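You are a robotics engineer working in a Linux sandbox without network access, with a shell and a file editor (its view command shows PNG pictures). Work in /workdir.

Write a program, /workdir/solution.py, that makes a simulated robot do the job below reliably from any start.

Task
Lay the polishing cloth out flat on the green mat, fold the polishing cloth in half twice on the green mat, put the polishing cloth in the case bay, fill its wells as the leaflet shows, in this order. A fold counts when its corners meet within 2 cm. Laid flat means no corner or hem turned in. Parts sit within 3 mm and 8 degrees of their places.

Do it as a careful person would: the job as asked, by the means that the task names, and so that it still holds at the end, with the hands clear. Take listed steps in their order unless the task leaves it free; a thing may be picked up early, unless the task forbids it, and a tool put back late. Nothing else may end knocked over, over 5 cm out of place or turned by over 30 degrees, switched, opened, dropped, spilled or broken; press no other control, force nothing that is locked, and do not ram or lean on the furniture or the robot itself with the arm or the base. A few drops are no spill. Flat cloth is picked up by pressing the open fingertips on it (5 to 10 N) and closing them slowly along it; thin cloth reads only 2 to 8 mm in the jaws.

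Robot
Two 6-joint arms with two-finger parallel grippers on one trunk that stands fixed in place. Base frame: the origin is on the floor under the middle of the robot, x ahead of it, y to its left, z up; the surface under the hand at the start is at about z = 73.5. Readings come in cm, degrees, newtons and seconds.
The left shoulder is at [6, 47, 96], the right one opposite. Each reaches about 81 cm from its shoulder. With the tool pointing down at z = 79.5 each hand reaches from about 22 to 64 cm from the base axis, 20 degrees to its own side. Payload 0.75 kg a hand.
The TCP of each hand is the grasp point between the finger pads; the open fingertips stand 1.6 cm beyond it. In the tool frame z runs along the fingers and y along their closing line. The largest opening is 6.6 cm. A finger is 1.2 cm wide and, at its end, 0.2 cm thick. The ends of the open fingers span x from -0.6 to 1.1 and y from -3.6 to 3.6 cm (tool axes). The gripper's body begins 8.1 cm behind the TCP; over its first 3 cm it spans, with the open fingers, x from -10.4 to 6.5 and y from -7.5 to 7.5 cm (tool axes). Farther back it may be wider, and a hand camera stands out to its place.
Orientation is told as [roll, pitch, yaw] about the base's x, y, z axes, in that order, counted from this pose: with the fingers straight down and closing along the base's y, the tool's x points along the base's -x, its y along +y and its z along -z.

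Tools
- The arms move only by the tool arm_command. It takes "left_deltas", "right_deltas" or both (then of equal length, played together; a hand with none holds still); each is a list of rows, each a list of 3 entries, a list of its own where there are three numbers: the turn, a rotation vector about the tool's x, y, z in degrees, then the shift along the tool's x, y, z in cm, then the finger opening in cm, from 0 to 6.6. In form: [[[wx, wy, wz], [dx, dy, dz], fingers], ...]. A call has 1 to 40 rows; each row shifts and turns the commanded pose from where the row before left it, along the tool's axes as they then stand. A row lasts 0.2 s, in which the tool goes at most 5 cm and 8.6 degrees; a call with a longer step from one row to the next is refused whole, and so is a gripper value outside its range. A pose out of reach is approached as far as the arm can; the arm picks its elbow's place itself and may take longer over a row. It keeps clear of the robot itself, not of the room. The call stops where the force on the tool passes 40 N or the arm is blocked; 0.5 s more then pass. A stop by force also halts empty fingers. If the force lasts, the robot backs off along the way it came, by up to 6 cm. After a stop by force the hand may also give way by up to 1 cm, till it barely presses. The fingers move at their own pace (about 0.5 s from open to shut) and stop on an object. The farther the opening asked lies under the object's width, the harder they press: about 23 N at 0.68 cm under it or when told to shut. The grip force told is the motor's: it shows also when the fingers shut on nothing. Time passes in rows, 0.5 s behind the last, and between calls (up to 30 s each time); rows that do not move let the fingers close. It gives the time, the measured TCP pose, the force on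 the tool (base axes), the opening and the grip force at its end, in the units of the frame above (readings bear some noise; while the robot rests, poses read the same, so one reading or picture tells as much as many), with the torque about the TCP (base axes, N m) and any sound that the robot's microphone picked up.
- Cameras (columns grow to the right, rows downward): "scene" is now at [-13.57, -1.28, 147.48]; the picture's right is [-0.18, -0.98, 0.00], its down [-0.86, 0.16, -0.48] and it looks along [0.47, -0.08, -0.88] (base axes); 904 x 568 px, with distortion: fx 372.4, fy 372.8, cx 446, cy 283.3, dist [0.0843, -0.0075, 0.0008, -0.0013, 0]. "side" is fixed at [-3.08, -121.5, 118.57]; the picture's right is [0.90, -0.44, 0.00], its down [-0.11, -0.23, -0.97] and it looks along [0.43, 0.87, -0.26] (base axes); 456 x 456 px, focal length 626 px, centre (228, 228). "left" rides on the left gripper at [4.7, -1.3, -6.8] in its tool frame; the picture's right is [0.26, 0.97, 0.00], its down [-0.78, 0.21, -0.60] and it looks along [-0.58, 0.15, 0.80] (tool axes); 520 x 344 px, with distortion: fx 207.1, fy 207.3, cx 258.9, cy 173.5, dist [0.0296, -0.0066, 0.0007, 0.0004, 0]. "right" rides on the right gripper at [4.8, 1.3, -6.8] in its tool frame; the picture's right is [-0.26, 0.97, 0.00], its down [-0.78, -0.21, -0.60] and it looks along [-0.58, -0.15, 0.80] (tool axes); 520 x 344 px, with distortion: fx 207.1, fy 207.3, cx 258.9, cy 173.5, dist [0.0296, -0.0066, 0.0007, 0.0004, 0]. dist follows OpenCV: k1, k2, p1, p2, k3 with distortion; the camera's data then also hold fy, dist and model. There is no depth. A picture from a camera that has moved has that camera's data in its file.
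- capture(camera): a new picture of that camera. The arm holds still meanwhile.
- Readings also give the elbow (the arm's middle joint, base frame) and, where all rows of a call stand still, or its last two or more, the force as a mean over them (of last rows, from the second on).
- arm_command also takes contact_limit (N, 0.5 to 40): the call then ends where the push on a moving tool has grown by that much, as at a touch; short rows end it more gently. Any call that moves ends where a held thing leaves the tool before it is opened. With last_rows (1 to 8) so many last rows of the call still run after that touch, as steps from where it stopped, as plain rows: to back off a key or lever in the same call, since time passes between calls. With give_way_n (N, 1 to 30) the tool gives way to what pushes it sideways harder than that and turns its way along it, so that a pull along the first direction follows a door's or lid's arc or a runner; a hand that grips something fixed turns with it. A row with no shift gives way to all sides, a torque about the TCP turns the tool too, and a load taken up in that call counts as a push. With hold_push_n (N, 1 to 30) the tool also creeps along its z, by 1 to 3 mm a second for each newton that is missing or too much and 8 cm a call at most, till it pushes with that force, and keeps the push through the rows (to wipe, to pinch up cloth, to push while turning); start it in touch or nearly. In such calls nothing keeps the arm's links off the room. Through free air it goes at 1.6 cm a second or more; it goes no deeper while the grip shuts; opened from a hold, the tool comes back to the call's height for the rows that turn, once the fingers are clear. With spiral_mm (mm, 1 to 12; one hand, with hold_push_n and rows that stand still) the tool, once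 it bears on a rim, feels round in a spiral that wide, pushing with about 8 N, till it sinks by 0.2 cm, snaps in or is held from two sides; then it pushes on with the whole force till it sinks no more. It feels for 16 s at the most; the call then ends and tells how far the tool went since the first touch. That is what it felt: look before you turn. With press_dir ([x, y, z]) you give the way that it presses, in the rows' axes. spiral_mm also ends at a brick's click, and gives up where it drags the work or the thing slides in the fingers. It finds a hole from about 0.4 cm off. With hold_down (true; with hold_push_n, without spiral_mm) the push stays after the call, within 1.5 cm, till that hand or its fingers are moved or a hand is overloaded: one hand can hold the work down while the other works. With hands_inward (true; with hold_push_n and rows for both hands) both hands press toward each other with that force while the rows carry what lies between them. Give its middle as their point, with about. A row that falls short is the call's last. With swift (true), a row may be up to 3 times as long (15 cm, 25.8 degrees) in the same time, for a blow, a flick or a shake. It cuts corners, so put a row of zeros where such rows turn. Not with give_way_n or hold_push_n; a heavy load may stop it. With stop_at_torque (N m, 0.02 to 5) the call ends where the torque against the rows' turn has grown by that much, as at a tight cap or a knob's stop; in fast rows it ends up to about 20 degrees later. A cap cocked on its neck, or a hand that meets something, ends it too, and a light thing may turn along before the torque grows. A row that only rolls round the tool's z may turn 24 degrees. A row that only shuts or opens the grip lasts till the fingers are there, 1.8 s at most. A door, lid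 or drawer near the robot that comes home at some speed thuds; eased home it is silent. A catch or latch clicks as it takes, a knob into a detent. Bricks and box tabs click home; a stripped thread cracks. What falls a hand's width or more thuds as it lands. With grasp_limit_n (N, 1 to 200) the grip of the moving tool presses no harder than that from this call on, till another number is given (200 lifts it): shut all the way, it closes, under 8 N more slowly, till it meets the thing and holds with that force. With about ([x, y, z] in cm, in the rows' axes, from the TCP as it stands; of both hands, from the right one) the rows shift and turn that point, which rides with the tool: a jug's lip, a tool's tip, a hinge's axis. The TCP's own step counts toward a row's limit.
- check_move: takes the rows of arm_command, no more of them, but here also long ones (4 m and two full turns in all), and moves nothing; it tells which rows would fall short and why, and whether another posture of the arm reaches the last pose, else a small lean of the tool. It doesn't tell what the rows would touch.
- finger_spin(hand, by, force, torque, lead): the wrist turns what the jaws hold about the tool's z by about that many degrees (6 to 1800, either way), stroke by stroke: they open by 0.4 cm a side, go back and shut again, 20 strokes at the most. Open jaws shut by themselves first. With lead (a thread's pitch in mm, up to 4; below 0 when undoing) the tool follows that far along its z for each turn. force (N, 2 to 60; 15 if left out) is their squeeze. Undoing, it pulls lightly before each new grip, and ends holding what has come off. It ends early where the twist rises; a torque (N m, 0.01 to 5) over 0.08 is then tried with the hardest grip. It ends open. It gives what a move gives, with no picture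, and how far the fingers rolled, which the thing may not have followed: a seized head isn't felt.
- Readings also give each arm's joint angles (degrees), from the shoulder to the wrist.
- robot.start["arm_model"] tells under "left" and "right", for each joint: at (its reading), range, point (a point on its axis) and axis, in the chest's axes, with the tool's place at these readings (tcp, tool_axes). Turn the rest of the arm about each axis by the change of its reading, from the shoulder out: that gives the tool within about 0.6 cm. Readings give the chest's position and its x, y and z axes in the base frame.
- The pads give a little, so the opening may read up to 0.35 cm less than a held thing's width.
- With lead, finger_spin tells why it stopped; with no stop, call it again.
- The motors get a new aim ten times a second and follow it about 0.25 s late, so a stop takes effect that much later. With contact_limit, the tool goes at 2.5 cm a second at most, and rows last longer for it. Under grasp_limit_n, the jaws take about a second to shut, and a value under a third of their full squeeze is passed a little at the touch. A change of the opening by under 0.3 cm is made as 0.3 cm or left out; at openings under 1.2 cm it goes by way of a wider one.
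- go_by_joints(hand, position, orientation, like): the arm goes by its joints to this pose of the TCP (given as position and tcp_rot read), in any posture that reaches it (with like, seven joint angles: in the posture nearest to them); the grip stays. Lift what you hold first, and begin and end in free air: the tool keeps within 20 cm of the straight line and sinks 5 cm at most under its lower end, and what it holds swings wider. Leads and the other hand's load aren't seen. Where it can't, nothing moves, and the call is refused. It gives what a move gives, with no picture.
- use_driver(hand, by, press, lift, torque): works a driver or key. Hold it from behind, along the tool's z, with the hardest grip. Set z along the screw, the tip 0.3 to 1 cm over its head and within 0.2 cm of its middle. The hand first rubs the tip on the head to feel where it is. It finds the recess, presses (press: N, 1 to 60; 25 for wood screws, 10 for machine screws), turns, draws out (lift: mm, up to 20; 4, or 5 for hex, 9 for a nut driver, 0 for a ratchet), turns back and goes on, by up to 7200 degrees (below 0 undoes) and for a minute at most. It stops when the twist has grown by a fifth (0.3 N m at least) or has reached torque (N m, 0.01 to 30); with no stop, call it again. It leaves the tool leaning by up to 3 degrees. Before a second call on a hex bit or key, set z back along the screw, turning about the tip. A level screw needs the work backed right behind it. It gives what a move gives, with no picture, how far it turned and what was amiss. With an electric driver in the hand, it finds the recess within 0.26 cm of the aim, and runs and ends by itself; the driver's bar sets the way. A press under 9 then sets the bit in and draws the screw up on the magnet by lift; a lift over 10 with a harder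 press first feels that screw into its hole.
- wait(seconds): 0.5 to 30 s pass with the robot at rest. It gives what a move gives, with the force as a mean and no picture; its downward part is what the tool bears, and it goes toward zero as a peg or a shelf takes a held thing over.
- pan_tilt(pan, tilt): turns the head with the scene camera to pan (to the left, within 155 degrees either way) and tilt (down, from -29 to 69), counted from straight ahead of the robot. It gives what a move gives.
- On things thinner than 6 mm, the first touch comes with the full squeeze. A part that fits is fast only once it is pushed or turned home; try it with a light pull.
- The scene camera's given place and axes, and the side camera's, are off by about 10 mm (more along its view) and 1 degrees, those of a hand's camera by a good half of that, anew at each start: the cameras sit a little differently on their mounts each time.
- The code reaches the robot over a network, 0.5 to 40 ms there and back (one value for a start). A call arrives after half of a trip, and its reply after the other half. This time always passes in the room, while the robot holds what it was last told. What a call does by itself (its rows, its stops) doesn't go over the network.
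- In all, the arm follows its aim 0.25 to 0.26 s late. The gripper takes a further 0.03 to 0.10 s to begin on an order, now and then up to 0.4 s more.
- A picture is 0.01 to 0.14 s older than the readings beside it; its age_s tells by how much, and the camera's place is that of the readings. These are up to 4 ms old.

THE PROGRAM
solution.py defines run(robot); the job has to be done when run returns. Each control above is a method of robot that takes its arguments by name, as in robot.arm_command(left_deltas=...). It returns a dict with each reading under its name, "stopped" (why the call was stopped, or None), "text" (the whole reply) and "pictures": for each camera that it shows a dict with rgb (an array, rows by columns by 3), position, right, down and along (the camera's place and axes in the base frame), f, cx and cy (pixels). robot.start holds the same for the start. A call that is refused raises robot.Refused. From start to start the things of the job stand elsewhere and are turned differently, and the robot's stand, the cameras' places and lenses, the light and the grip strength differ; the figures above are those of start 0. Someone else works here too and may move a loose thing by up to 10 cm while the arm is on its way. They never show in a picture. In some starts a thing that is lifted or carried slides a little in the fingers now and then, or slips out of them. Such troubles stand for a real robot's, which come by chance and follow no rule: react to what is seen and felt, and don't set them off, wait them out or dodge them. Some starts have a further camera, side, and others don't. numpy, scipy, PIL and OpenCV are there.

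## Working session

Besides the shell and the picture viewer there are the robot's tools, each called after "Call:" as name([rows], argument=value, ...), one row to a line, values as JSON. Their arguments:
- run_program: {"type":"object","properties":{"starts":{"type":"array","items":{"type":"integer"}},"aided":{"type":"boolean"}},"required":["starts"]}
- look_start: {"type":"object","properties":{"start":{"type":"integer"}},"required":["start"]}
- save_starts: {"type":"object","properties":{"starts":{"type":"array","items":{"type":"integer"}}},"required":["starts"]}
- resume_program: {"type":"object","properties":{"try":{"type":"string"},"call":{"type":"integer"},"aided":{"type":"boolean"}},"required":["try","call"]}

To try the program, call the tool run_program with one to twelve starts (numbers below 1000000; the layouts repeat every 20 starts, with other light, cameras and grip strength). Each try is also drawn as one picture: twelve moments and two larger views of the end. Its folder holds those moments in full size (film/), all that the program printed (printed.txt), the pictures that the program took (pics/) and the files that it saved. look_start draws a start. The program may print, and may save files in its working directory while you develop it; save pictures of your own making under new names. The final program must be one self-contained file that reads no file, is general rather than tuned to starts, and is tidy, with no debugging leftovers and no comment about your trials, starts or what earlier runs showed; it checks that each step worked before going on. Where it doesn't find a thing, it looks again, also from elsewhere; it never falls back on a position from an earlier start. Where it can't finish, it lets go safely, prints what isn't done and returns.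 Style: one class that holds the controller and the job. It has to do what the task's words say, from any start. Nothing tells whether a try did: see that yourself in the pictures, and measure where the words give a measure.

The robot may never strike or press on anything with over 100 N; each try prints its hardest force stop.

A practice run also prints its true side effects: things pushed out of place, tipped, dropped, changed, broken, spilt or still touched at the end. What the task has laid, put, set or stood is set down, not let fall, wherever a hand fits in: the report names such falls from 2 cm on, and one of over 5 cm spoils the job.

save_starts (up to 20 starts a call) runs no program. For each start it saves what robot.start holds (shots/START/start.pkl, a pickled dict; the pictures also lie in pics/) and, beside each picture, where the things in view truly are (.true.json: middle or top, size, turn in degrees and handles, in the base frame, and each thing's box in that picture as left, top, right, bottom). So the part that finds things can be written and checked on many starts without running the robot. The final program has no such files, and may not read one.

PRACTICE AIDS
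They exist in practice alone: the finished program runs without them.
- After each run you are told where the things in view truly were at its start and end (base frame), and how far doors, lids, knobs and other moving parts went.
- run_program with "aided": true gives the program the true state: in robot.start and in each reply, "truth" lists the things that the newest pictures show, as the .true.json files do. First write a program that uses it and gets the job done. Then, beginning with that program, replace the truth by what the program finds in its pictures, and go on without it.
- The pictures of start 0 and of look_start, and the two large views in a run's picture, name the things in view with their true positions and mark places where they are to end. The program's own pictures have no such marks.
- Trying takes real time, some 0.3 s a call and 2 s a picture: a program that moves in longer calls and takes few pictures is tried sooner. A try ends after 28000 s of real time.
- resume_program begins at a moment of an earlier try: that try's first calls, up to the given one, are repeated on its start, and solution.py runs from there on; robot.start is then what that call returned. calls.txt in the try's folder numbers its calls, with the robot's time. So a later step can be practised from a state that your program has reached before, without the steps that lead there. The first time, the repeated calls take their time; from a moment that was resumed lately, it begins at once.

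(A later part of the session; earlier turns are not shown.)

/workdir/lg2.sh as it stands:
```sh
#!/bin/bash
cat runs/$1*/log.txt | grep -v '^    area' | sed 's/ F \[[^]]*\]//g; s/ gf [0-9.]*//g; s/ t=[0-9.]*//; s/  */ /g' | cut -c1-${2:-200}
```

View /workdir/tmp/m.png

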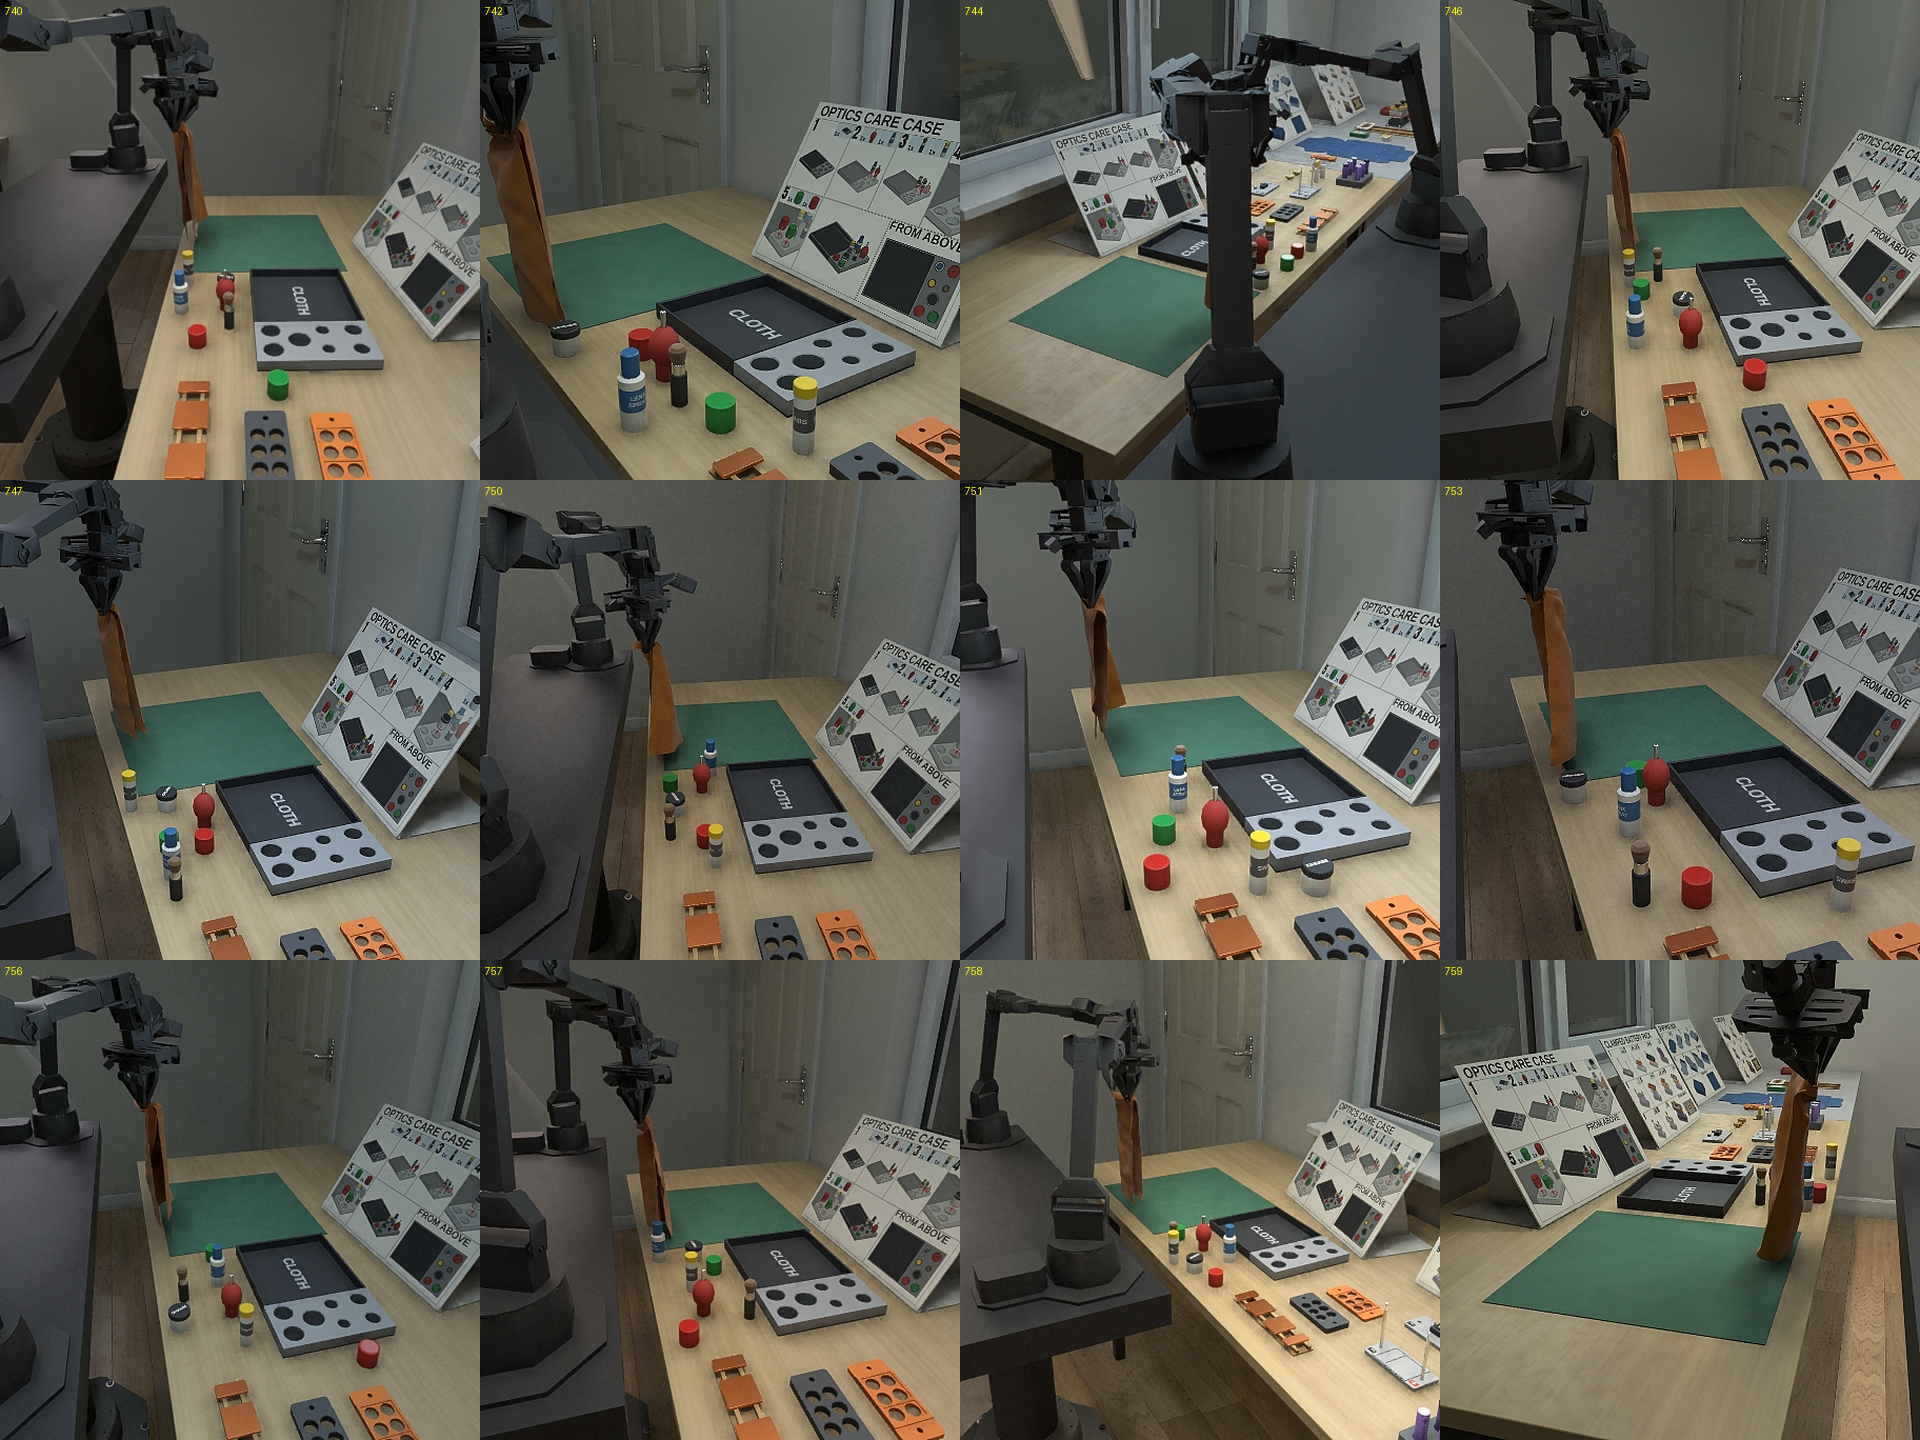

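```bash
cd /workdir; ls -d src_* ; sed -n '/def take_sides/,/def take_fold/p' src_108/50_fold.py; echo ======111; sed -n '/def fold_once/,/def take_fold/p' src_111/50_fold.py; ls tmp/exp_*; grep -n "def " src_108/50_fold.py
```

```text
src_079
src_086
src_090
src_093
src_095
src_096
src_102
src_103
src_104
src_105
src_106
src_106b
src_107
src_108
src_111
src_112
    def take_sides(self, sight):
        """Pinch the flat cloth at the middles of its side hems; True if both hold."""
        middles = {h: (self.box_corner(sight, 45 * SIDE[h])["tip"] + self.box_corner(sight, 135 * SIDE[h])["tip"]) / 2
                   for h in HANDS}
        inward = {h: unit(middles[OTHER[h]] - middles[h]) for h in HANDS}
        for force in (15, 17):
            self.approach({h: (p + UP * 14, self.leaning(h, p + UP * 14, heading(inward[h]))) for h, p in middles.items()}, OPEN)
            spots = {}
            for h in middles:
                middle = self.edge_middle(self.look_placed(h), middles[h], inward[h])
                middle = middles[h] if middle is None else middle
                spots[h] = self.level_spot(h, middle + inward[h] * 1.2, heading(inward[h]) - 13, 0, 30)
                self.grip_turn[h] = 0
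            if None in spots.values():
                return False
            self.approach({h: (point + UP * 4, axes) for h, (point, axes) in spots.items()}, 4.8)
            if self.pinch(spots, force):
                return True
            middles = {h: middles[h] for h in HANDS if not self.holds(h)}
        return False

    def fold_once(self, sight):
        """Lift the flat cloth by the middles of its side hems and lay it down doubled; True if it was laid."""
        if not self.take_sides(sight):
            return False
        left, right = (self.pose(h)[0] for h in HANDS)
        span, centre, across = self.hand_gap(), (left + right) / 2, left - right

        def path(end, span):
            stations = self.ridge_path(end, 90, span, 180, 20)
            return stations[:-1] + [self.ridge_stations(end, 90, span, 1.0)]

        def cost(end):
            effort = min(self.strip_spots(end + vec(13.8, 0, 0), end - vec(1.4, 0, 0), h)[0] for h in HANDS)
            off = abs(end[1] - self.mat[1])
            return min(effort, 200) + off + max(0, off - 3) * 8 + 40 * max(0, 1 - self.room_along(path(end, span + 0.5)))

        end = min((vec(max(self.mat[0] - 16.6, 32), self.mat[1] + y, MAT_Z) for y in (-3.6, -3, -2, -1, 0, 1, 2, 3, 3.6)), key=cost)
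        self.trace("strip at %s cost %.0f" % (end - self.mat, cost(end)), [])
        if not self.carry([self.ridge_stations(centre, heading(across), span, z) for z in (8, 17)] + path(end, span)[:1], 1.7):
            return False
        span = self.draw_taut(lambda span: path(end, span)[0], span, span + 6, 1.9)
        if not (self.holds_all() and self.carry(path(end, span)[1:], 3.5)):
            return False
        self.trace("laid", HANDS)
        self.let_go(*HANDS)
        return True

    def take_strip(self, sight):
        """Pinch the once folded cloth across its middle; gives the heading from its fold to its hems, or None.

        A pinch takes one layer only, so the upper hem is first stroked back to bare the lower one, on which it rides.
        """
        hem, fold = ((self.box_corner(sight, way)["tip"] + self.box_corner(sight, -way)["tip"]) / 2 for way in (45, 135))
        across, far = unit(hem - fold), min(HANDS, key=lambda h: self.strip_spots(hem, fold, h)[0])
        near, spots = OTHER[far], self.strip_spots(hem, fold, far)[1]
        if spots is None:
            return None

        def hover(hand, height, back=0.0, aside=0.0, opening=None):
            point = spots[hand][0] + UP * height - across * back + np.cross(UP, across) * SIDE[hand] * aside
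            return {hand: (point, spots[hand][1], opening)}

        self.approach({h: hover(h, 13, 5)[h][:2] for h in HANDS}, OPEN)
        for h in HANDS:
            self.look_placed(h)
        self.trace("far %s scene %s %s" % (far, hem - self.mat, fold - self.mat), [])
        bare = 0
        for _ in range(3):
            self.play(self.route([{**hover(far, 4, bare + 1.3, 0, 4.6), **hover(near, 7, 3, 11, 4.3)}], 3))
            self.touch_down({far: hover(far, 0, bare + 1.3)[far][:2]})
            self.slide({far: self.pose(far)[0] - across * (1.85 - bare * 0.7)})
            self.lift_off(far)
            self.play(self.route([hover(far, 4, opening=4.3)] * 3, 3))
            camera = self.look(far)
            hem = self.edge_near(camera, hem, across)
            if hem is None:
                return None
            bare = self.bare_band(camera, hem, across)
            self.trace("R bare %.2f" % bare, [])
            if bare > 0.85:
                break
        self.play(self.route([hover(near, 4)] * 3, 3))
        fold = self.edge_near(self.look(near), fold, across)
        if fold is None:
            return None
        spots = self.strip_spots(hem, fold, far)[1] or spots
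        self.trace("hem %s fold %s width %.2f" % (hem - self.mat, fold - self.mat, (hem - fold) @ across), [])
        if not self.pinch(spots, 13, 0.2) and self.lenience:
            again = {h: spot for h, spot in spots.items() if not self.holds(h)}
            self.play(self.route([{h: (point + UP * 4, axes, 4.3) for h, (point, axes) in again.items()}] * 3, 3))
            for h, (point, axes) in again.items():
                edge = self.edge_near(self.look(h), hem if h == far else fold, across)
                if edge is not None:
                    again[h] = (at_height(edge + across * (-0.25 if h == far else 0.75), point[2]), axes)
            if not self.pinch(again, 15, 0.2):
                return None
        both_layers = self.reading[near + "_opening"] > 0.215
        return heading(across) if self.holds_all() and (both_layers or self.lenience) else None

    def fold_again(self, sight):
        """Hang the once folded cloth up by its middle and lay it down with the new fold toward the case."""
        taken = self.take_strip(sight)
        if taken is None:
            return False
        held = {h: self.aim(h) for h in HANDS}
        middle = (held["left"][0] + held["right"][0]) / 2
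        self.trace("apart %.1f" % self.hands_apart(held["left"], held["right"]), HANDS)

        def poses(centre, across, z, wish=0):
            rotation, way = turn(UP * (across - taken)), {}
            for h, (point, axes) in held.items():
                point = at_height(centre, MAT_Z + z) + rotation @ at_height(point - middle, 0)
                rolls = sorted(range(-45, 46, 3), key=lambda roll: abs(roll - wish))
                rolled = (turn(toward(across) * roll) @ rotation @ axes for roll in rolls)
                way[h] = (point, next((axes for axes in rolled if self.reaches(h, point, axes, 1.7)), None), None)
            return way

        def possible(ways):
            return all(all(way[h][1] is not None for h in HANDS) and self.hands_apart(*(way[h][:2] for h in HANDS)) > 1
                       for way in ways)

        def path(end, across):
            return [poses(end + toward(across + 90) * back, across, z, ROLL * share)
                    for back, z, share in ((13, 18.5, 0), (18, 16.5, 0), (10.5, 8.3, 0.5), (5, 3.5, 1), (0, 1.4, 1))]

        def cost(place):
            end, across = place
            square = np.array([end + toward(across) * side + toward(across + 90) * back for side in (-8, 8) for back in (-0.5, 15.2)])
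            if np.abs((square - self.mat) @ self.mat_axes)[:, :2].max() > MAT / 2 - 0.2:
                return np.inf
            last = poses(end, across, 1.4, ROLL)
            if not possible([last]) or self.level_spot("right", end + toward(across + 90) * 1.5, across, 0, 10) is None:
                return np.inf
            room = min(self.clearance(*last[h][:2], 3) for h in HANDS)
            rolls = [rotvec(last[h][1] @ (turn(UP * (across - taken)) @ held[h][1]).T) @ toward(across) for h in HANDS]
            self.rolls = rolls
            return (abs(across) / 5 + (ROLL - min(rolls)) / 6
                    - (end - self.mat) @ vec(0.4, 0.1, 0) + 40 * max(0, 1 - room))

        places = [(self.on_mat(x, y), across) for x in np.arange(-9, 1, 1.5) for y in range(-14, 3, 2) for across in (-15, 0, 15, 30, 45)]
        place = next((place for place in sorted(places, key=cost) if cost(place) < np.inf and possible(path(*place))), None)
        if place is None:
            return False
        ways, hung = path(*place), poses(middle, taken, 17.5)
        self.trace("R square at %s %d cost %.0f rolls %s" % (place[0] - self.mat, place[1], cost(place), np.round(self.rolls)), [])
        if not self.play(self.route([poses(middle, taken, 8), hung], 1.5)):
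            return False
        self.across = taken
        self.peek('hung')
        if not (self.play(self.route(ways[:1], 2)) and self.holds_all() and self.play(self.route(ways[1:], 3))):
            return False
        for _ in range(2):
            self.steer({h: ways[-1][h][:2] for h in HANDS})
        self.across = place[1]
        self.trace("laid", HANDS)
        self.peek('laid')
        self.let_go(*HANDS, opening=1.4, away=toward(place[1] - 90) * 2.3 + UP * 0.8)
        self.fold_heading = place[1] - 90
        return True

    def take_fold(self, sight, bite):
======111
    def fold_once(self, sight):
        """Lift the flat cloth by the middles of its side hems and lay it down doubled; True if it was laid."""
        if not self.take_sides(sight):
            return False
        left, right = (self.pose(h)[0] for h in HANDS)
        span, centre, across = self.hand_gap(), (left + right) / 2, left - right

        def path(end, span):
            stations = self.ridge_path(end, 90, span, 180, 20)
            return stations[:-1] + [self.ridge_stations(end, 90, span, 1.0)]

        def cost(end):
            effort = min(self.strip_spots(end + vec(13.8, 0, 0), end - vec(1.4, 0, 0), h)[0] for h in HANDS)
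            off = abs(end[1] - self.mat[1])
            return min(effort, 200) + off + max(0, off - 3) * 8 + 40 * max(0, 1 - self.room_along(path(end, span + 0.5)))

        end = min((vec(max(self.mat[0] - 16.6, 32), self.mat[1] + y, MAT_Z) for y in (-3.6, -3, -2, -1, 0, 1, 2, 3, 3.6)), key=cost)
        self.trace("strip at %s cost %.0f" % (end - self.mat, cost(end)), [])
        if not self.carry([self.ridge_stations(centre, heading(across), span, z) for z in (8, 17)] + path(end, span)[:1], 1.7):
            return False
        span = self.draw_taut(lambda span: path(end, span)[0], span, span + 6, 1.9)
        if not (self.holds_all() and self.carry(path(end, span)[1:], 3.5)):
            return False
        self.trace("laid", HANDS)
        self.let_go(*HANDS)
        return True

    def grip_pleat(self, hand, point, axes, across):
        """Let go of a raised pleat and take it anew at point, just over the mat, which gets all its layers.

        The other hand holds the pleat's other end meanwhile, and leans away as far as this one needs.
        """
        other, (held, turned) = OTHER[hand], self.aim(OTHER[hand])
        options = (turn(across * roll * SIDE[hand]) @ turn(np.cross(across, UP) * lean) @ turned for lean, roll in
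                   sorted(product(range(0, 21, 4), range(0, 37, 6)), key=lambda option: option[0] + 1.5 * option[1]))
        away = next((option for option in options if self.reaches(other, held, option, 1.5)
                     and min(self.hands_apart((held, option), (point + UP * z, axes)) for z in (0, 4)) > 1.5), None)
        if away is None:
            return False
        start = at_height(self.aim(hand)[0], point[2])
        self.play(self.route([{other: (held, away, None), hand: (start + UP * 1.2, axes, None)}], 1))
        self.grip({hand: [1.5, 3, 4, 4]})
        self.play(self.route([{hand: (p + UP * 4, axes, None)} for p in (start, point, point)], 1.5))
        self.peek("open")
        for height in (3, 2.2, 1.4, 0.9, 0.5, 0.45):
            self.steer({hand: (point + UP * height, axes)})
        self.trace("pleat off %s away %.0f" % (self.pose(hand)[0] - point, norm(rotvec(away @ turned.T))), HANDS)
        self.grip({hand: [0, 0]})
        self.move(hand, point + UP * 2.6, axes, step=0.8, rest=1)
        self.trace("pinch", HANDS)
        self.peek("regrip")
        return self.holds_all()

    def take_strip(self, sight):
        """Take the once folded cloth across its middle; gives (that middle, the heading from fold to hems), or None.

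        A pinch takes one layer only, so the upper hem is first stroked back to bare the lower one. Pinching that
        raises both layers into a pleat.
        """
        hem, fold = ((self.box_corner(sight, way)["tip"] + self.box_corner(sight, -way)["tip"]) / 2 for way in (45, 135))
        across, far = unit(hem - fold), min(HANDS, key=lambda h: self.strip_spots(hem, fold, h)[0])
        hem, fold = (point + np.cross(UP, across) * shift for point, shift in ((hem, 0.3), (fold, 0.55)))
        near, spots = OTHER[far], self.strip_spots(hem, fold, far)[1]
        if spots is None:
            return None
        openings = {far: 4, near: 5.2}

        def hover(hand, height, back=0.0, aside=0.0, opening=None):
            point = spots[hand][0] + UP * height - across * back + np.cross(UP, across) * SIDE[hand] * aside
            return {hand: (point, spots[hand][1], opening)}

        self.approach({h: hover(h, 13, 5)[h][:2] for h in HANDS}, OPEN)
        for h in HANDS:
            self.look_placed(h)
        self.trace("far %s scene %s %s" % (far, hem - self.mat, fold - self.mat), [])
        bare = 0
        for _ in range(3):
            self.play(self.route([{**hover(far, 4, bare + 1.3, 0, 4.6), **hover(near, 7, 3, 11, openings[near])}], 3))
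            self.touch_down({far: hover(far, 0, bare + 1.3)[far][:2]})
            self.slide({far: self.pose(far)[0] - across * (1.75 - bare * 0.7)})
            self.lift_off(far)
            self.play(self.route([hover(far, 4, opening=openings[far])] * 3, 3))
            camera = self.look(far)
            hem = self.edge_near(camera, hem, across)
            if hem is None:
                return None
            bare = self.bare_band(camera, hem, across)
            self.trace("R bare %.2f" % bare, [])
            if bare > 0.85:
                break
        self.play(self.route([hover(near, 4)] * 3, 3))
        fold = self.edge_near(self.look(near), fold, across)
        if fold is None:
            return None
        spots = self.strip_spots(hem, fold, far)[1] or spots
        self.trace("hem %s fold %s width %.2f" % (hem - self.mat, fold - self.mat, (hem - fold) @ across), [])
        if not self.pinch(spots, 14, 0.2):
            again = {h: spot for h, spot in spots.items() if not self.holds(h)}
            self.play(self.route([{h: (point + UP * 4, axes, openings[h]) for h, (point, axes) in again.items()}] * 3, 3))
            for h, (point, axes) in again.items():
                edge = self.edge_near(self.look(h), hem if h == far else fold, across)
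                if edge is not None:
                    again[h] = (at_height(edge + across * (-0.35 if h == far else 0.75), point[2]), axes)
            if not self.pinch(again, 15, 0.2):
                return None
        if not self.grip_pleat(far, spots[far][0] - across * np.clip(bare + 1.4, 2.8, 3.6), spots[far][1], across):
            return None
        return self.aim(near)[0] + across * 6.9, heading(across)

    def fold_again(self, sight):
        """Hang the once folded cloth up by its middle and lay it down with the new fold toward the case."""
        ridge = self.take_strip(sight)
        if ridge is None:
            return False
        (middle, taken), held = ridge, {h: self.aim(h) for h in HANDS}
        self.trace("apart %.1f" % self.hands_apart(held["left"], held["right"]), HANDS)

        def poses(centre, across, z, wish=0):
            rotation, way = turn(UP * (across - taken)), {}
            for h, (point, axes) in held.items():
                point = at_height(centre, MAT_Z + z) + rotation @ at_height(point - middle, 0)
                rolls = sorted(range(-45, 46, 3), key=lambda roll: abs(roll - wish))
                rolled = (turn(toward(across) * roll) @ rotation @ axes for roll in rolls)
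                way[h] = (point, next((axes for axes in rolled if self.reaches(h, point, axes, 1.7)), None), None)
            return way

        def possible(ways):
            return all(all(way[h][1] is not None for h in HANDS) and self.hands_apart(*(way[h][:2] for h in HANDS)) > 1
                       for way in ways)

        def path(end, across):
            return [poses(end + toward(across + 90) * back, across, z, ROLL * share)
                    for back, z, share in ((13, 18.5, 0), (18, 16.5, 0), (10.5, 8.3, 0.5), (5, 3.5, 1), (0, 1.4, 1))]

        def cost(place):
            end, across = place
            square = np.array([end + toward(across) * side + toward(across + 90) * back for side in (-8, 8) for back in (-0.5, 15.2)])
            if np.abs((square - self.mat) @ self.mat_axes)[:, :2].max() > MAT / 2 - 0.2:
                return np.inf
            last = poses(end, across, 1.4, ROLL)
            if not possible([last]) or self.level_spot("right", end + toward(across + 90) * 1.5, across, 0, 10) is None:
                return np.inf
            room = min(self.clearance(*last[h][:2], 3) for h in HANDS)
            rolls = [rotvec(last[h][1] @ (turn(UP * (across - taken)) @ held[h][1]).T) @ toward(across) for h in HANDS]
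            self.rolls = rolls
            return (abs(across) / 5 + (ROLL - min(rolls)) / 6
                    - (end - self.mat) @ vec(0.4, 0.1, 0) + 40 * max(0, 1 - room))

        places = [(self.on_mat(x, y), across) for x in np.arange(-9, 1, 1.5) for y in range(-14, 3, 2) for across in (-15, 0, 15, 30, 45)]
        place = next((place for place in sorted(places, key=cost) if cost(place) < np.inf and possible(path(*place))), None)
        if place is None:
            return False
        ways, hung = path(*place), poses(middle, taken, 17.5)
        self.trace("R square at %s %d cost %.0f rolls %s" % (place[0] - self.mat, place[1], cost(place), np.round(self.rolls)), [])
        if not self.play(self.route([poses(middle, taken, 8), hung], 1.5)):
            return False
        self.across = taken
        self.peek('hung')
        if not (self.play(self.route(ways[:1], 2)) and self.holds_all() and self.play(self.route(ways[1:], 3))):
            return False
        for _ in range(2):
            self.steer({h: ways[-1][h][:2] for h in HANDS})
        self.across = place[1]
        self.trace("laid", HANDS)
        self.peek('laid')
        self.let_go(*HANDS, opening=1.4, away=toward(place[1] - 90) * 2.3 + UP * 0.8)
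        self.fold_heading = place[1] - 90
        return True

    def take_fold(self, sight, bite):
tmp/exp_c.py
tmp/exp_cyc.py
tmp/exp_d.py
tmp/exp_e.py
tmp/exp_f.py
tmp/exp_f2.py
tmp/exp_fold.py
tmp/exp_full.py
tmp/exp_g.py
tmp/exp_gather.py
tmp/exp_h.py
tmp/exp_i.py
tmp/exp_re.py
tmp/exp_v2.py
4:    def level_spot(self, hand, point, yaw, least=0, skew=0, margin=2.4):
20:    def look_placed(self, hand):
28:    def edge_middle(self, camera, middle, inward):
51:    def ridge_stations(self, centre, across, span, height, least=0):
56:    def edge_near(self, camera, point, inward):
65:    def bare_band(self, camera, hem, across):
73:    def ridge_path(self, end, across, span, way, least):
78:    def strip_spots(self, hem, fold, far):
95:    def take_sides(self, sight):
116:    def fold_once(self, sight):
123:        def path(end, span):
127:        def cost(end):
143:    def take_strip(self, sight):
154:        def hover(hand, height, back=0.0, aside=0.0, opening=None):
195:    def fold_again(self, sight):
204:        def poses(centre, across, z, wish=0):
213:        def possible(ways):
217:        def path(end, across):
221:        def cost(place):
256:    def take_fold(self, sight, bite):
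286:    def stow_cloth(self, sight, bite):
```

```bash
cd /workdir; ./lg2.sh 113_start757 230 | tail -42; ls runs/113_start757 runs/113_start757/pics | tail -90 | tr '\n' ' '; cat dev.py | sed -n 1,140p
```

```text
[204] miss [array([ 0.3 , -0.28]), array([-0.15, 0.05])]
[205] down off [array([-0.24, -0.1 , 0.65]), array([ 0.15, -0.05, 0.12])] | l at [-14.7 -9.3 0.6] lag [-1.2 0.4 -2.6] yaw -22 lean 34 op 6.12 | r at [ -5.6 -14.6 0.1] lag [-0. 0.4 -1.1] yaw 95 lean 8 op 5.09
R p 0.72 0.24
[208] pinch | l at [-14.1 -8.4 1.3] lag [-0.3 -0.8 1.3] yaw -22 lean 32 op 0.72 | r at [ -6.3 -14.4 1.9] lag [ 0.5 -0.1 0.7] yaw 95 lean 7 op 0.24
[211] R left 0.00
R both True 0.24
held [[0.1, -1.2, 0.3], [0.0, -0.4, 1.4]]
[213] R start [-16.5 -15.1]
[219] SNAP 6 hung [[-15.9, -15.2, 1.0], [-18.3, -16.8, 1.5], [-21.5, -15.7, 28.1], [-20.4, -14.8, 29.5]] top 103.2 open 0.09
TRUE hung [[-21.5, -15.7, 28.1], [-20.4, -14.8, 29.5], [-18.3, -16.8, 1.5], [-15.9, -15.2, 1.0]] [-20.59 -14.75 27.72] 0.22
[221] tail scene left [-13.86 -0.61 0.1 ] 1.2 y-38 a82 b0.4
[221] tail scene right [-14.02 -14.87 0.1 ] 1.1 y43 a93 b0.2
[222] SNAP 7 tail [[-14.0, -14.4, 0.1], [-14.4, -14.7, 0.2], [3.1, -15.8, 7.4], [4.1, -14.9, 8.8]] top 82.6 open 0.35
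TRUE tail [[3.1, -15.8, 7.4], [4.1, -14.9, 8.8], [-14.4, -14.7, 0.2], [-14.0, -14.4, 0.1]] [ 4.02 -14.84 7.06] 0.22
R tail [ 0.4 0.3 -0.1] held 1.9
[225] tail right right [-14.3 -14.41 0.1 ] 0.2 y42 a92 b0.1
TRUE over [[-12.0, -15.2, 4.2], [-10.9, -14.4, 5.5], [-14.4, -14.7, 0.2], [-14.0, -14.4, 0.1]] [-11.16 -14.2 3.73] 0.22
[231] laid off [array([-0.02, -0.37, 0.41]), array([ 0.07, 0.03, -0.09])] | l at [-13.4 -3.7 1.1] lag [ 0.3 0.6 -1. ] yaw -112 lean 38 op 0.31 | r at [-13.4 -13.6 0.6] lag [-0.4 -0.4 -0.7] yaw 35 lean 8 op 0.22
[233] SNAP 8 laid [[-14.0, -14.4, 0.1], [-14.3, -14.8, 0.2], [-14.3, -14.6, 1.0], [-13.3, -13.9, 2.4]] top 76.8 open 0.23
TRUE laid [[-14.3, -14.6, 1.0], [-13.3, -13.9, 2.4], [-14.3, -14.8, 0.2], [-14.0, -14.4, 0.1]] [-13.44 -13.61 0.61] 0.22
TRUE free [[-14.9, -14.7, 0.6], [-14.0, -14.8, 1.6], [-14.3, -14.9, 0.3], [-14.0, -14.4, 0.1]] [-13.93 -14.39 4.63] 3.02
[240] SNAP 9 see [[-14.0, -14.4, 0.1], [-14.3, -14.9, 0.3], [-14.9, -14.7, 0.6], [-14.0, -14.8, 1.6]] top 76.3 open 0.25
R fold_again True 0.72/0.24 a217 [15.3 15.5] SP 1.55 @298 #9
square along [ 0.3 0. -0.6 0.3] out [ 0.3 -0.2 0. -0.1]
TRUE end [[-14.9, -14.7, 0.6], [-14.0, -14.8, 1.6], [-14.3, -14.9, 0.3], [-14.0, -14.4, 0.1]]
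[242] case 0.96 seen 265 [ 5.62 -36.2 2. ] yaw 0.5
[242] dust blower 0.71 [-14.6 -41.98 -0.2 ]
[242] lens spray 0.84 [-19.09 -22.33 -0.2 ]
[242] dusting brush 0.54 [ -6.8 -45.41 -0.2 ]
[242] swab tube 0.78 [-14.69 -34.9 -0.2 ]
[242] grease pot 0.84 [-11.93 -23.97 -0.2 ]
[242] green filter 0.90 [ -8.96 -30.16 -0.2 ]
[242] red filter 0.77 [-17.69 -48.82 -0.2 ]
[244] case seen 288 change [0.53 0.36 0.44 0.34 1.19 0.31]
[256] miss [array([-0.07, -0.34])]
[256] down off [array([0.07, 0.34, 0.21])] | r at [-1. -7.9 0.4] lag [-0.3 -0.2 -1.8] yaw 92 lean 7 op 2.69
[259] pinch | r at [-1.9 -8.6 1. ] lag [0.8 0.3 1.8] yaw 92 lean 5 op 0.0
[268] miss [array([ 0.04, -0.12])]
[275] slid 1.4,18 1.4,13 1.3,9 0.7,10 0.4,9 0.3,8 0.2,10 | r at [-10.8 -8.6 0.3] lag [-2.8 0.4 -1.6] yaw 53 lean 2 op 0.0
[278] SNAP 10 see [[-13.9, -14.5, 0.1], [-14.7, -14.8, 0.2], [-15.6, -15.5, 0.1], [-15.7, -15.6, 1.2]] top 75.6 open 0.27
R stow_cloth False 0.00 a235 [15.4 16.1] SP 2.38 @339 #10
TRUE bay [[-15.6, -15.5, 0.1], [-15.7, -15.6, 1.2], [-14.7, -14.8, 0.2], [-13.9, -14.5, 0.1]]
003_scene.json 003_scene.png 005_left.json 005_left.png 008_left.json 008_left.png 012_right.json 012_right.png 014_right.json 014_right.png 016_right.json 016_right.png 020_scene.json 020_scene.png 022_scene.json 022_scene.png 024_left.json 024_left.png 047_scene.json 047_scene.png 049_left.json 049_left.png 050_right.json 050_right.png 068_left.json 068_left.png 083_left.json 083_left.png 127_scene.json 127_scene.png 129_left.json 129_left.png 130_right.json 130_right.png 165_scene.json 165_scene.png 167_left.json 167_left.png 168_right.json 168_right.png 187_scene.json 187_scene.png 189_left.json 189_left.png 190_right.json 190_right.png 217_scene.json 217_scene.png 220_left.json 220_left.png 221_right.json 221_right.png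 242_right.json 242_right.png 243_right.json 243_right.png 244_scene.json 244_scene.png 249_side.json 249_side.png 250_scene.json 250_scene.png 252_scene.json 252_scene.png 253_scene.json 253_scene.png 256_right.json 256_right.png 257_right.json 257_right.png 258_scene.json 258_scene.png 263_right.json 263_right.png 264_scene.json 264_scene.png 267_right.json 267_right.png 268_scene.json 268_scene.png 271_scene.json 271_scene.png 273_scene.json 273_scene.png 275_right.json 275_right.png 277_right.json 277_right.png 311_scene.json 311_scene.png import glob,sys,time,pickle
_src=''.join(open(f).read() for f in sorted(glob.glob('/workdir/src/[0-9]*.py')))
exec(compile(_src,'/workdir/tmp/all.py','exec'))
try: open('/workdir/tmp/all.py','w').write(_src)
except OSError: pass
np.set_printoptions(precision=2,suppress=True,linewidth=200)
def rpy(R): return Rotation.from_matrix(R@TOOL_DOWN).as_euler('xyz',degrees=True)
import builtins
def print(*a,**k):
    with open('log.txt','a') as f: builtins.print(*a,**k,file=f)
class Spy:
    """Robot wrapper that keeps the truth and prints stops."""
    def __init__(s,robot):
        s.r=robot; s.start=robot.start; s.Refused=robot.Refused; s.truth=robot.start.get('truth'); s.n=0; s.clock=0
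    def __getattr__(s,name):
        def call(**kw):
            r=getattr(s.r,name)(**kw); s.n+=1; s.clock=r.get('clock',s.clock)
            if name=='capture' and 'truth' in r: s.truth=r['truth']
            if r.get('stopped'): print(f'  [{s.n}] STOP',r['stopped'][:160])
            if name=='arm_command':
                for l in r['text'].split('\n'):
                    if not l.startswith(('left_','right_','clock','chest','head','left joints allow','right joints allow','truth','stops so far')) and not r.get('stopped') and l.strip(): print(f'  [{s.n}] TEXT',l[:250])
            return r
        return call
class Dev(Job):
    def __init__(s,robot):
        super().__init__(Spy(robot)); s.k=0
    def thing(s,name):
        for t in s.robot.truth or []:
            if t['name']==name: return t
    def show(s,h,tag=''):
        r=s.reading; p,R=s.pose(h); a,B=s.aim(h)
        print(f"[{s.robot.n}] {tag} t={r['clock']} {h} aim {a} {rpy(B).round()} off {p-a} F {r[h+'_ft_force']} op {r[h+'_opening']} gf {r[h+'_grip_force']}")
    def offset(s):
        t=s.thing('green mat'); return s.mat-np.array(t['top']) if t else np.zeros(3)
    def corners(s):
        t=s.thing('polishing cloth'); return t and np.array(t['own_corners'])+s.offset()
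    def topview(s,cam,x0=-26,x1=24,y0=-44,y1=46,res=0.125,z=73.8):
        X=np.stack(np.meshgrid(np.arange(x1,x0,-res)+s.mat[0],np.arange(y1,y0,-res)+s.mat[1],[z],indexing='ij'),-1)[:,:,0]
        im=np.clip(s.sample(cam['rgb'],s.project(cam,X)),0,255).astype(np.uint8)[...,::-1].copy()
        return im,lambda p:(int((s.mat[1]+y1-p[1])/res),int((s.mat[0]+x1-p[0])/res))
    def snap(s,tag,cam=None,marks=()):
        cam=cam or s.look('scene'); im,px=s.topview(cam); c=s.corners(); t=s.thing('polishing cloth')
        if c is not None:
            for i,p in enumerate(c): cv2.circle(im,px(p),2,(255,0,0),-1); cv2.putText(im,str(i),px(p),0,.5,(255,255,255))
            print(f'[{s.robot.n}] SNAP {s.k} {tag} t={s.robot.clock}',(c-s.mat).round(1).tolist(),'top',t['top_z'],'open',t['lies_open'])
        for p,d in marks: cv2.circle(im,px(p),5,(0,255,255) if d<1.2 else (0,0,255),1)
        cv2.putText(im,f'{s.k} {tag}',(3,16),0,.6,(0,255,255),2); cv2.imwrite(f'top_{s.k:02d}.png',im)
        pickle.dump((tag,dict(cam,rgb=np.clip(cam['rgb'],0,255).astype(np.uint8)),s.mat,s.mat_axes,c,t),open(f'snap_{s.k:02d}.pkl','wb')); s.k+=1
        pickle.dump(({k:v for k,v in s.__dict__.items() if k not in('robot','scene_cam','last_camera') and not callable(v)},s.robot.n,s.robot.truth),open(f'state_{s.k-1:02d}.pkl','wb'))
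        return cam
    @classmethod
    def restore(cls,robot,folder,k):
        s=cls.__new__(cls); d,n,t=pickle.load(open(f'/workdir/runs/{folder}/state_{k:02d}.pkl','rb')); s.__dict__.update(dict(dict(places={},seated=[],case=None,case_axes=np.eye(3),held=None,lean=0,lowest_at=None,true_corner=False),**d)); s.robot=Spy(robot); s.robot.n=n; s.robot.truth=t
        for h in HANDS:
            if norm(s.pose(h)[0]-s.aim(h)[0])>3: s.command[h]=s.read_tcp(h)
        return s
    def setup(s):
        s.park(); assert s.calibrate_head()
        for h in HANDS: assert s.calibrate_arm(h); print(h,s.mount[h][0]-s.told_mount[h][0],[e for _,e in s.arm_errors[h]])
        print('mat',s.mat,rotvec(s.mat_axes),'offset',s.offset(),'head',s.head_error,s.gains)
    def side(s,tag):
        try: cv2.imwrite(f'side_{tag}.png',np.asarray(s.robot.capture(camera='side')['pictures']['side']['rgb'])[...,::-1])
        except Exception as e: pass
    def trace(s,tag,hands):
        r=s.reading
        print(f"[{s.robot.n}] {tag} t={r['clock']}",*[f"| {h[0]} at {(s.pose(h)[0]-s.mat).round(1)} lag {(s.aim(h)[0]-s.pose(h)[0]).round(1)} yaw {yaw_of(s.pose(h)[1]):.0f} lean {np.degrees(np.arccos(-s.pose(h)[1][2,2])):.0f} F {r[h+'_ft_force']} op {r[h+'_opening']} gf {r[h+'_grip_force']}" for h in hands])
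        if tag in ('hang',): s.side(f'{s.robot.n:03d}')
    def scene_views(s):
        for cam in super().scene_views():
            s.scene_cam=cam; yield cam
    def see_cloth(s):
        r=super().see_cloth(); cam=s.scene_cam
        s.snap('see',cam,[(k['tip'],s.corner_doubt(k)) for k in r['corners']] if r else ())
        if r: print('    area %.0f sides %.1f %.1f over %.1f'%(r['area'],*r['sides'],s.overhang(r)),*[f"| {(k['tip']-s.mat)[:2].round(1)} y{k['yaw']:.0f} a{k['angle']:.0f} b{k['blunt']:.1f} r{k['runs'][0]:.0f},{k['runs'][1]:.0f} d{s.corner_doubt(k):.1f}" for k in r['corners'][:4]])
        return r
    def shot(s,h,tag,centre=None,half=55,zoom=3):
        """Upright close-up from a hand's camera, saved as cu_NN.png."""
        cam=s.look(h); c=s.project(cam,s.pose(h)[0] if centre is None else centre)
        im=cv2.getRectSubPix(np.clip(255*(cam['rgb']/255)**0.7,0,255).astype(np.uint8),(2*half,2*half),tuple(np.clip(c,0,519).astype(float)))[::-1,::-1,::-1]
        im=cv2.resize(im,(250,250),interpolation=cv2.INTER_CUBIC); cv2.putText(im,tag,(3,14),0,.45,(0,255,255))
        cv2.imwrite(f'cu_{len(glob.glob("cu_*.png")):02d}.png',im)
    def look_away(s):
        s.park(); s.robot.pan_tilt(pan=150,tilt=-20)
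def variant():
    import os
    n=len(glob.glob('/workdir/tmp/var_*')); open(f'/workdir/tmp/var_{n}','w').close(); return n
def near(cs,p): return min(cs,key=lambda k:norm((k['tip']-p)[:2]))
def view(s,name,tag,centre,half=14):
    """Crop of half cm round a point from any camera, saved as a close-up."""
    cam=s.camera_of(s.robot.capture(camera=name)['pictures'][name]) if name=='side' else s.look(name)
    c=s.project(cam,centre); n=int(cam['lens'][0,0]*half/((centre-cam['at'])@cam['axes'][:,2]))
    im=cv2.getRectSubPix(np.clip(255*(cam['rgb']/255)**0.8,0,255).astype(np.uint8),(2*n,2*n),tuple(c.astype(float)))[...,::-1]
    if name in HANDS: im=im[::-1,::-1]
    im=cv2.resize(im,(250,250),interpolation=cv2.INTER_CUBIC); cv2.putText(im,tag,(3,14),0,.45,(0,255,255))
    cv2.imwrite(f'cu_{len(glob.glob("cu_*.png")):02d}.png',im)
def spread(s):
    c=s.corners(); print('SPREAD 3d %.2f 2d %.2f'%(norm(c[:,None]-c[None]).max(),norm((c[:,None]-c[None])[...,:2]).max()))
def truth(s):
    s.robot.capture(camera='scene'); return s.corners()
def save_pic(s,cam,tag):
    pickle.dump((dict(cam,rgb=np.clip(cam['rgb'],0,255).astype(np.uint8)),s.mat,s.mat_axes,s.corners(),s.reading[cam['name']+'_opening'] if cam['name'] in HANDS else 0),open(f'pic_{tag}.pkl','wb'))
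def _debug(s,name,tag):
    cam=s.last_camera; im=np.clip(255*(cam['rgb']/255)**0.8,0,255).astype(np.uint8)[...,::-1].copy(); im=cv2.resize(im,None,fx=2,fy=2,interpolation=cv2.INTER_CUBIC)
    dot=lambda P,c:[cv2.circle(im,tuple((q*2+.5).round().astype(int).tolist()),0,c,-1) for q in np.clip(s.project(cam,P),-9,999)]
    for e in s.case_edges(cam): dot(e[0],(0,255,255))
    p,R=s.pose_behind(cam); f,a=p+R@s.held[0],R@s.held[1]; ring=np.array([turn(a*t)@unit(np.cross(a,vec(1,0,0))) for t in range(0,360,10)])
    for z,r,_ in PARTS[name].get("rings",((0,1.2,0),(8.8,.2,0))): dot(f+a*z+ring*r,(255,0,255))
    im=im[::-1,::-1][190:,330:730].copy(); cv2.putText(im,name+' '+tag,(3,14),0,.5,(0,255,255)); cv2.imwrite(f'cu_{len(glob.glob("cu_*.png")):02d}.png',im)
    pickle.dump((name,tag,dict(cam,rgb=np.clip(cam['rgb'],0,255).astype(np.uint8)),{k:v for k,v in s.__dict__.items() if k not in('robot','last_camera','scene_cam') and not callable(v)}),open(f'dbg_{len(glob.glob("dbg_*.pkl")):02d}.pkl','wb'))
Dev.debug=_debug
def parts_truth(s):
    s.robot.capture(camera='scene'); c=s.thing('optics care case')
    print('case',c and (c['centre'],c['yaw']),*[(t['name'][:7],(np.array(t['centre'])-(c['centre'] if c else 0))[:2].round(1).tolist(),t['foot_top_z'][0],t['tilt']) for t in s.robot.truth if t['name'] in ('lens spray','dust blower','swab tube','dusting brush','grease pot','colour filter')])
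def jac(s,h):
    m=s.robot.start['arm_model'][h]; q=np.array(s.reading[h+'_joint angles'])-m['at']; R=np.eye(3); t=np.zeros(3); cols=[]; p=s.read_tcp(h)[0]-s.robot.start['chest position']
    for i in range(7):
        a=R@np.array(m['axis'][i],float); o=R@np.array(m['point'][i],float)+t
        if i!=2: cols.append(np.r_[np.cross(a,p-o)*np.pi/180,a])
        D=turn(a*q[i]); R=D@R; t=D@(t-o)+o
    return np.array(cols).T
_play=Job.play
def play(s,rows,**o):
    r=_play(s,rows,**o)
    if getattr(s,'jlog',None) is not None:
        h='right'; p,R=s.read_tcp(h); c,C=s.command[h]; J=jac(s,h)
        s.jlog.append((s.robot.n,np.array(s.reading[h+'_joint angles'])[[0,1,3,4,5,6]],np.linalg.solve(J,np.r_[c-p,rotvec(C@R.T)]),J,p,R,s.reading[h+'_ft_force']))
    return r
Dev.play=play
import os
START=int(os.getcwd().split('start')[-1]) if 'start' in os.getcwd() else int(os.environ.get('START',0))
def report(s,tag,sight):
    c=s.corners(); c=c[np.argsort([heading(p-c.mean(0))%360 for p in c])]
    print('R',tag,'a%.0f'%sight['area'],'lnrf',norm(np.roll(c,-1,0)-c).round(1),'diag',norm(c[:2]-c[2:]).round(1),'z',(c[:,2]-MAT_Z).round(1),'top %.1f'%(s.thing('polishing cloth')['top_z']-MAT_Z),'over %.1f'%s.overhang(sight),'#%d'%(s.k-1))
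def hems(s,tag=''):
    c=s.corners(); c=c[np.argsort([wrap(heading(p-c.mean(0))+45) for p in c])]
    print('HEMS',tag,'near right far left',norm(np.roll(c,-1,0)-c).round(1),'z',(c[:,2]-MAT_Z).round(1),'x',(c[:,0]-s.mat[0]).round(1))
def strip_report(s,sight):
    c=s.corners(); c=c[np.argsort(c[:,1])]; out=[]
    for pair in (c[2:],c[:2]):
```

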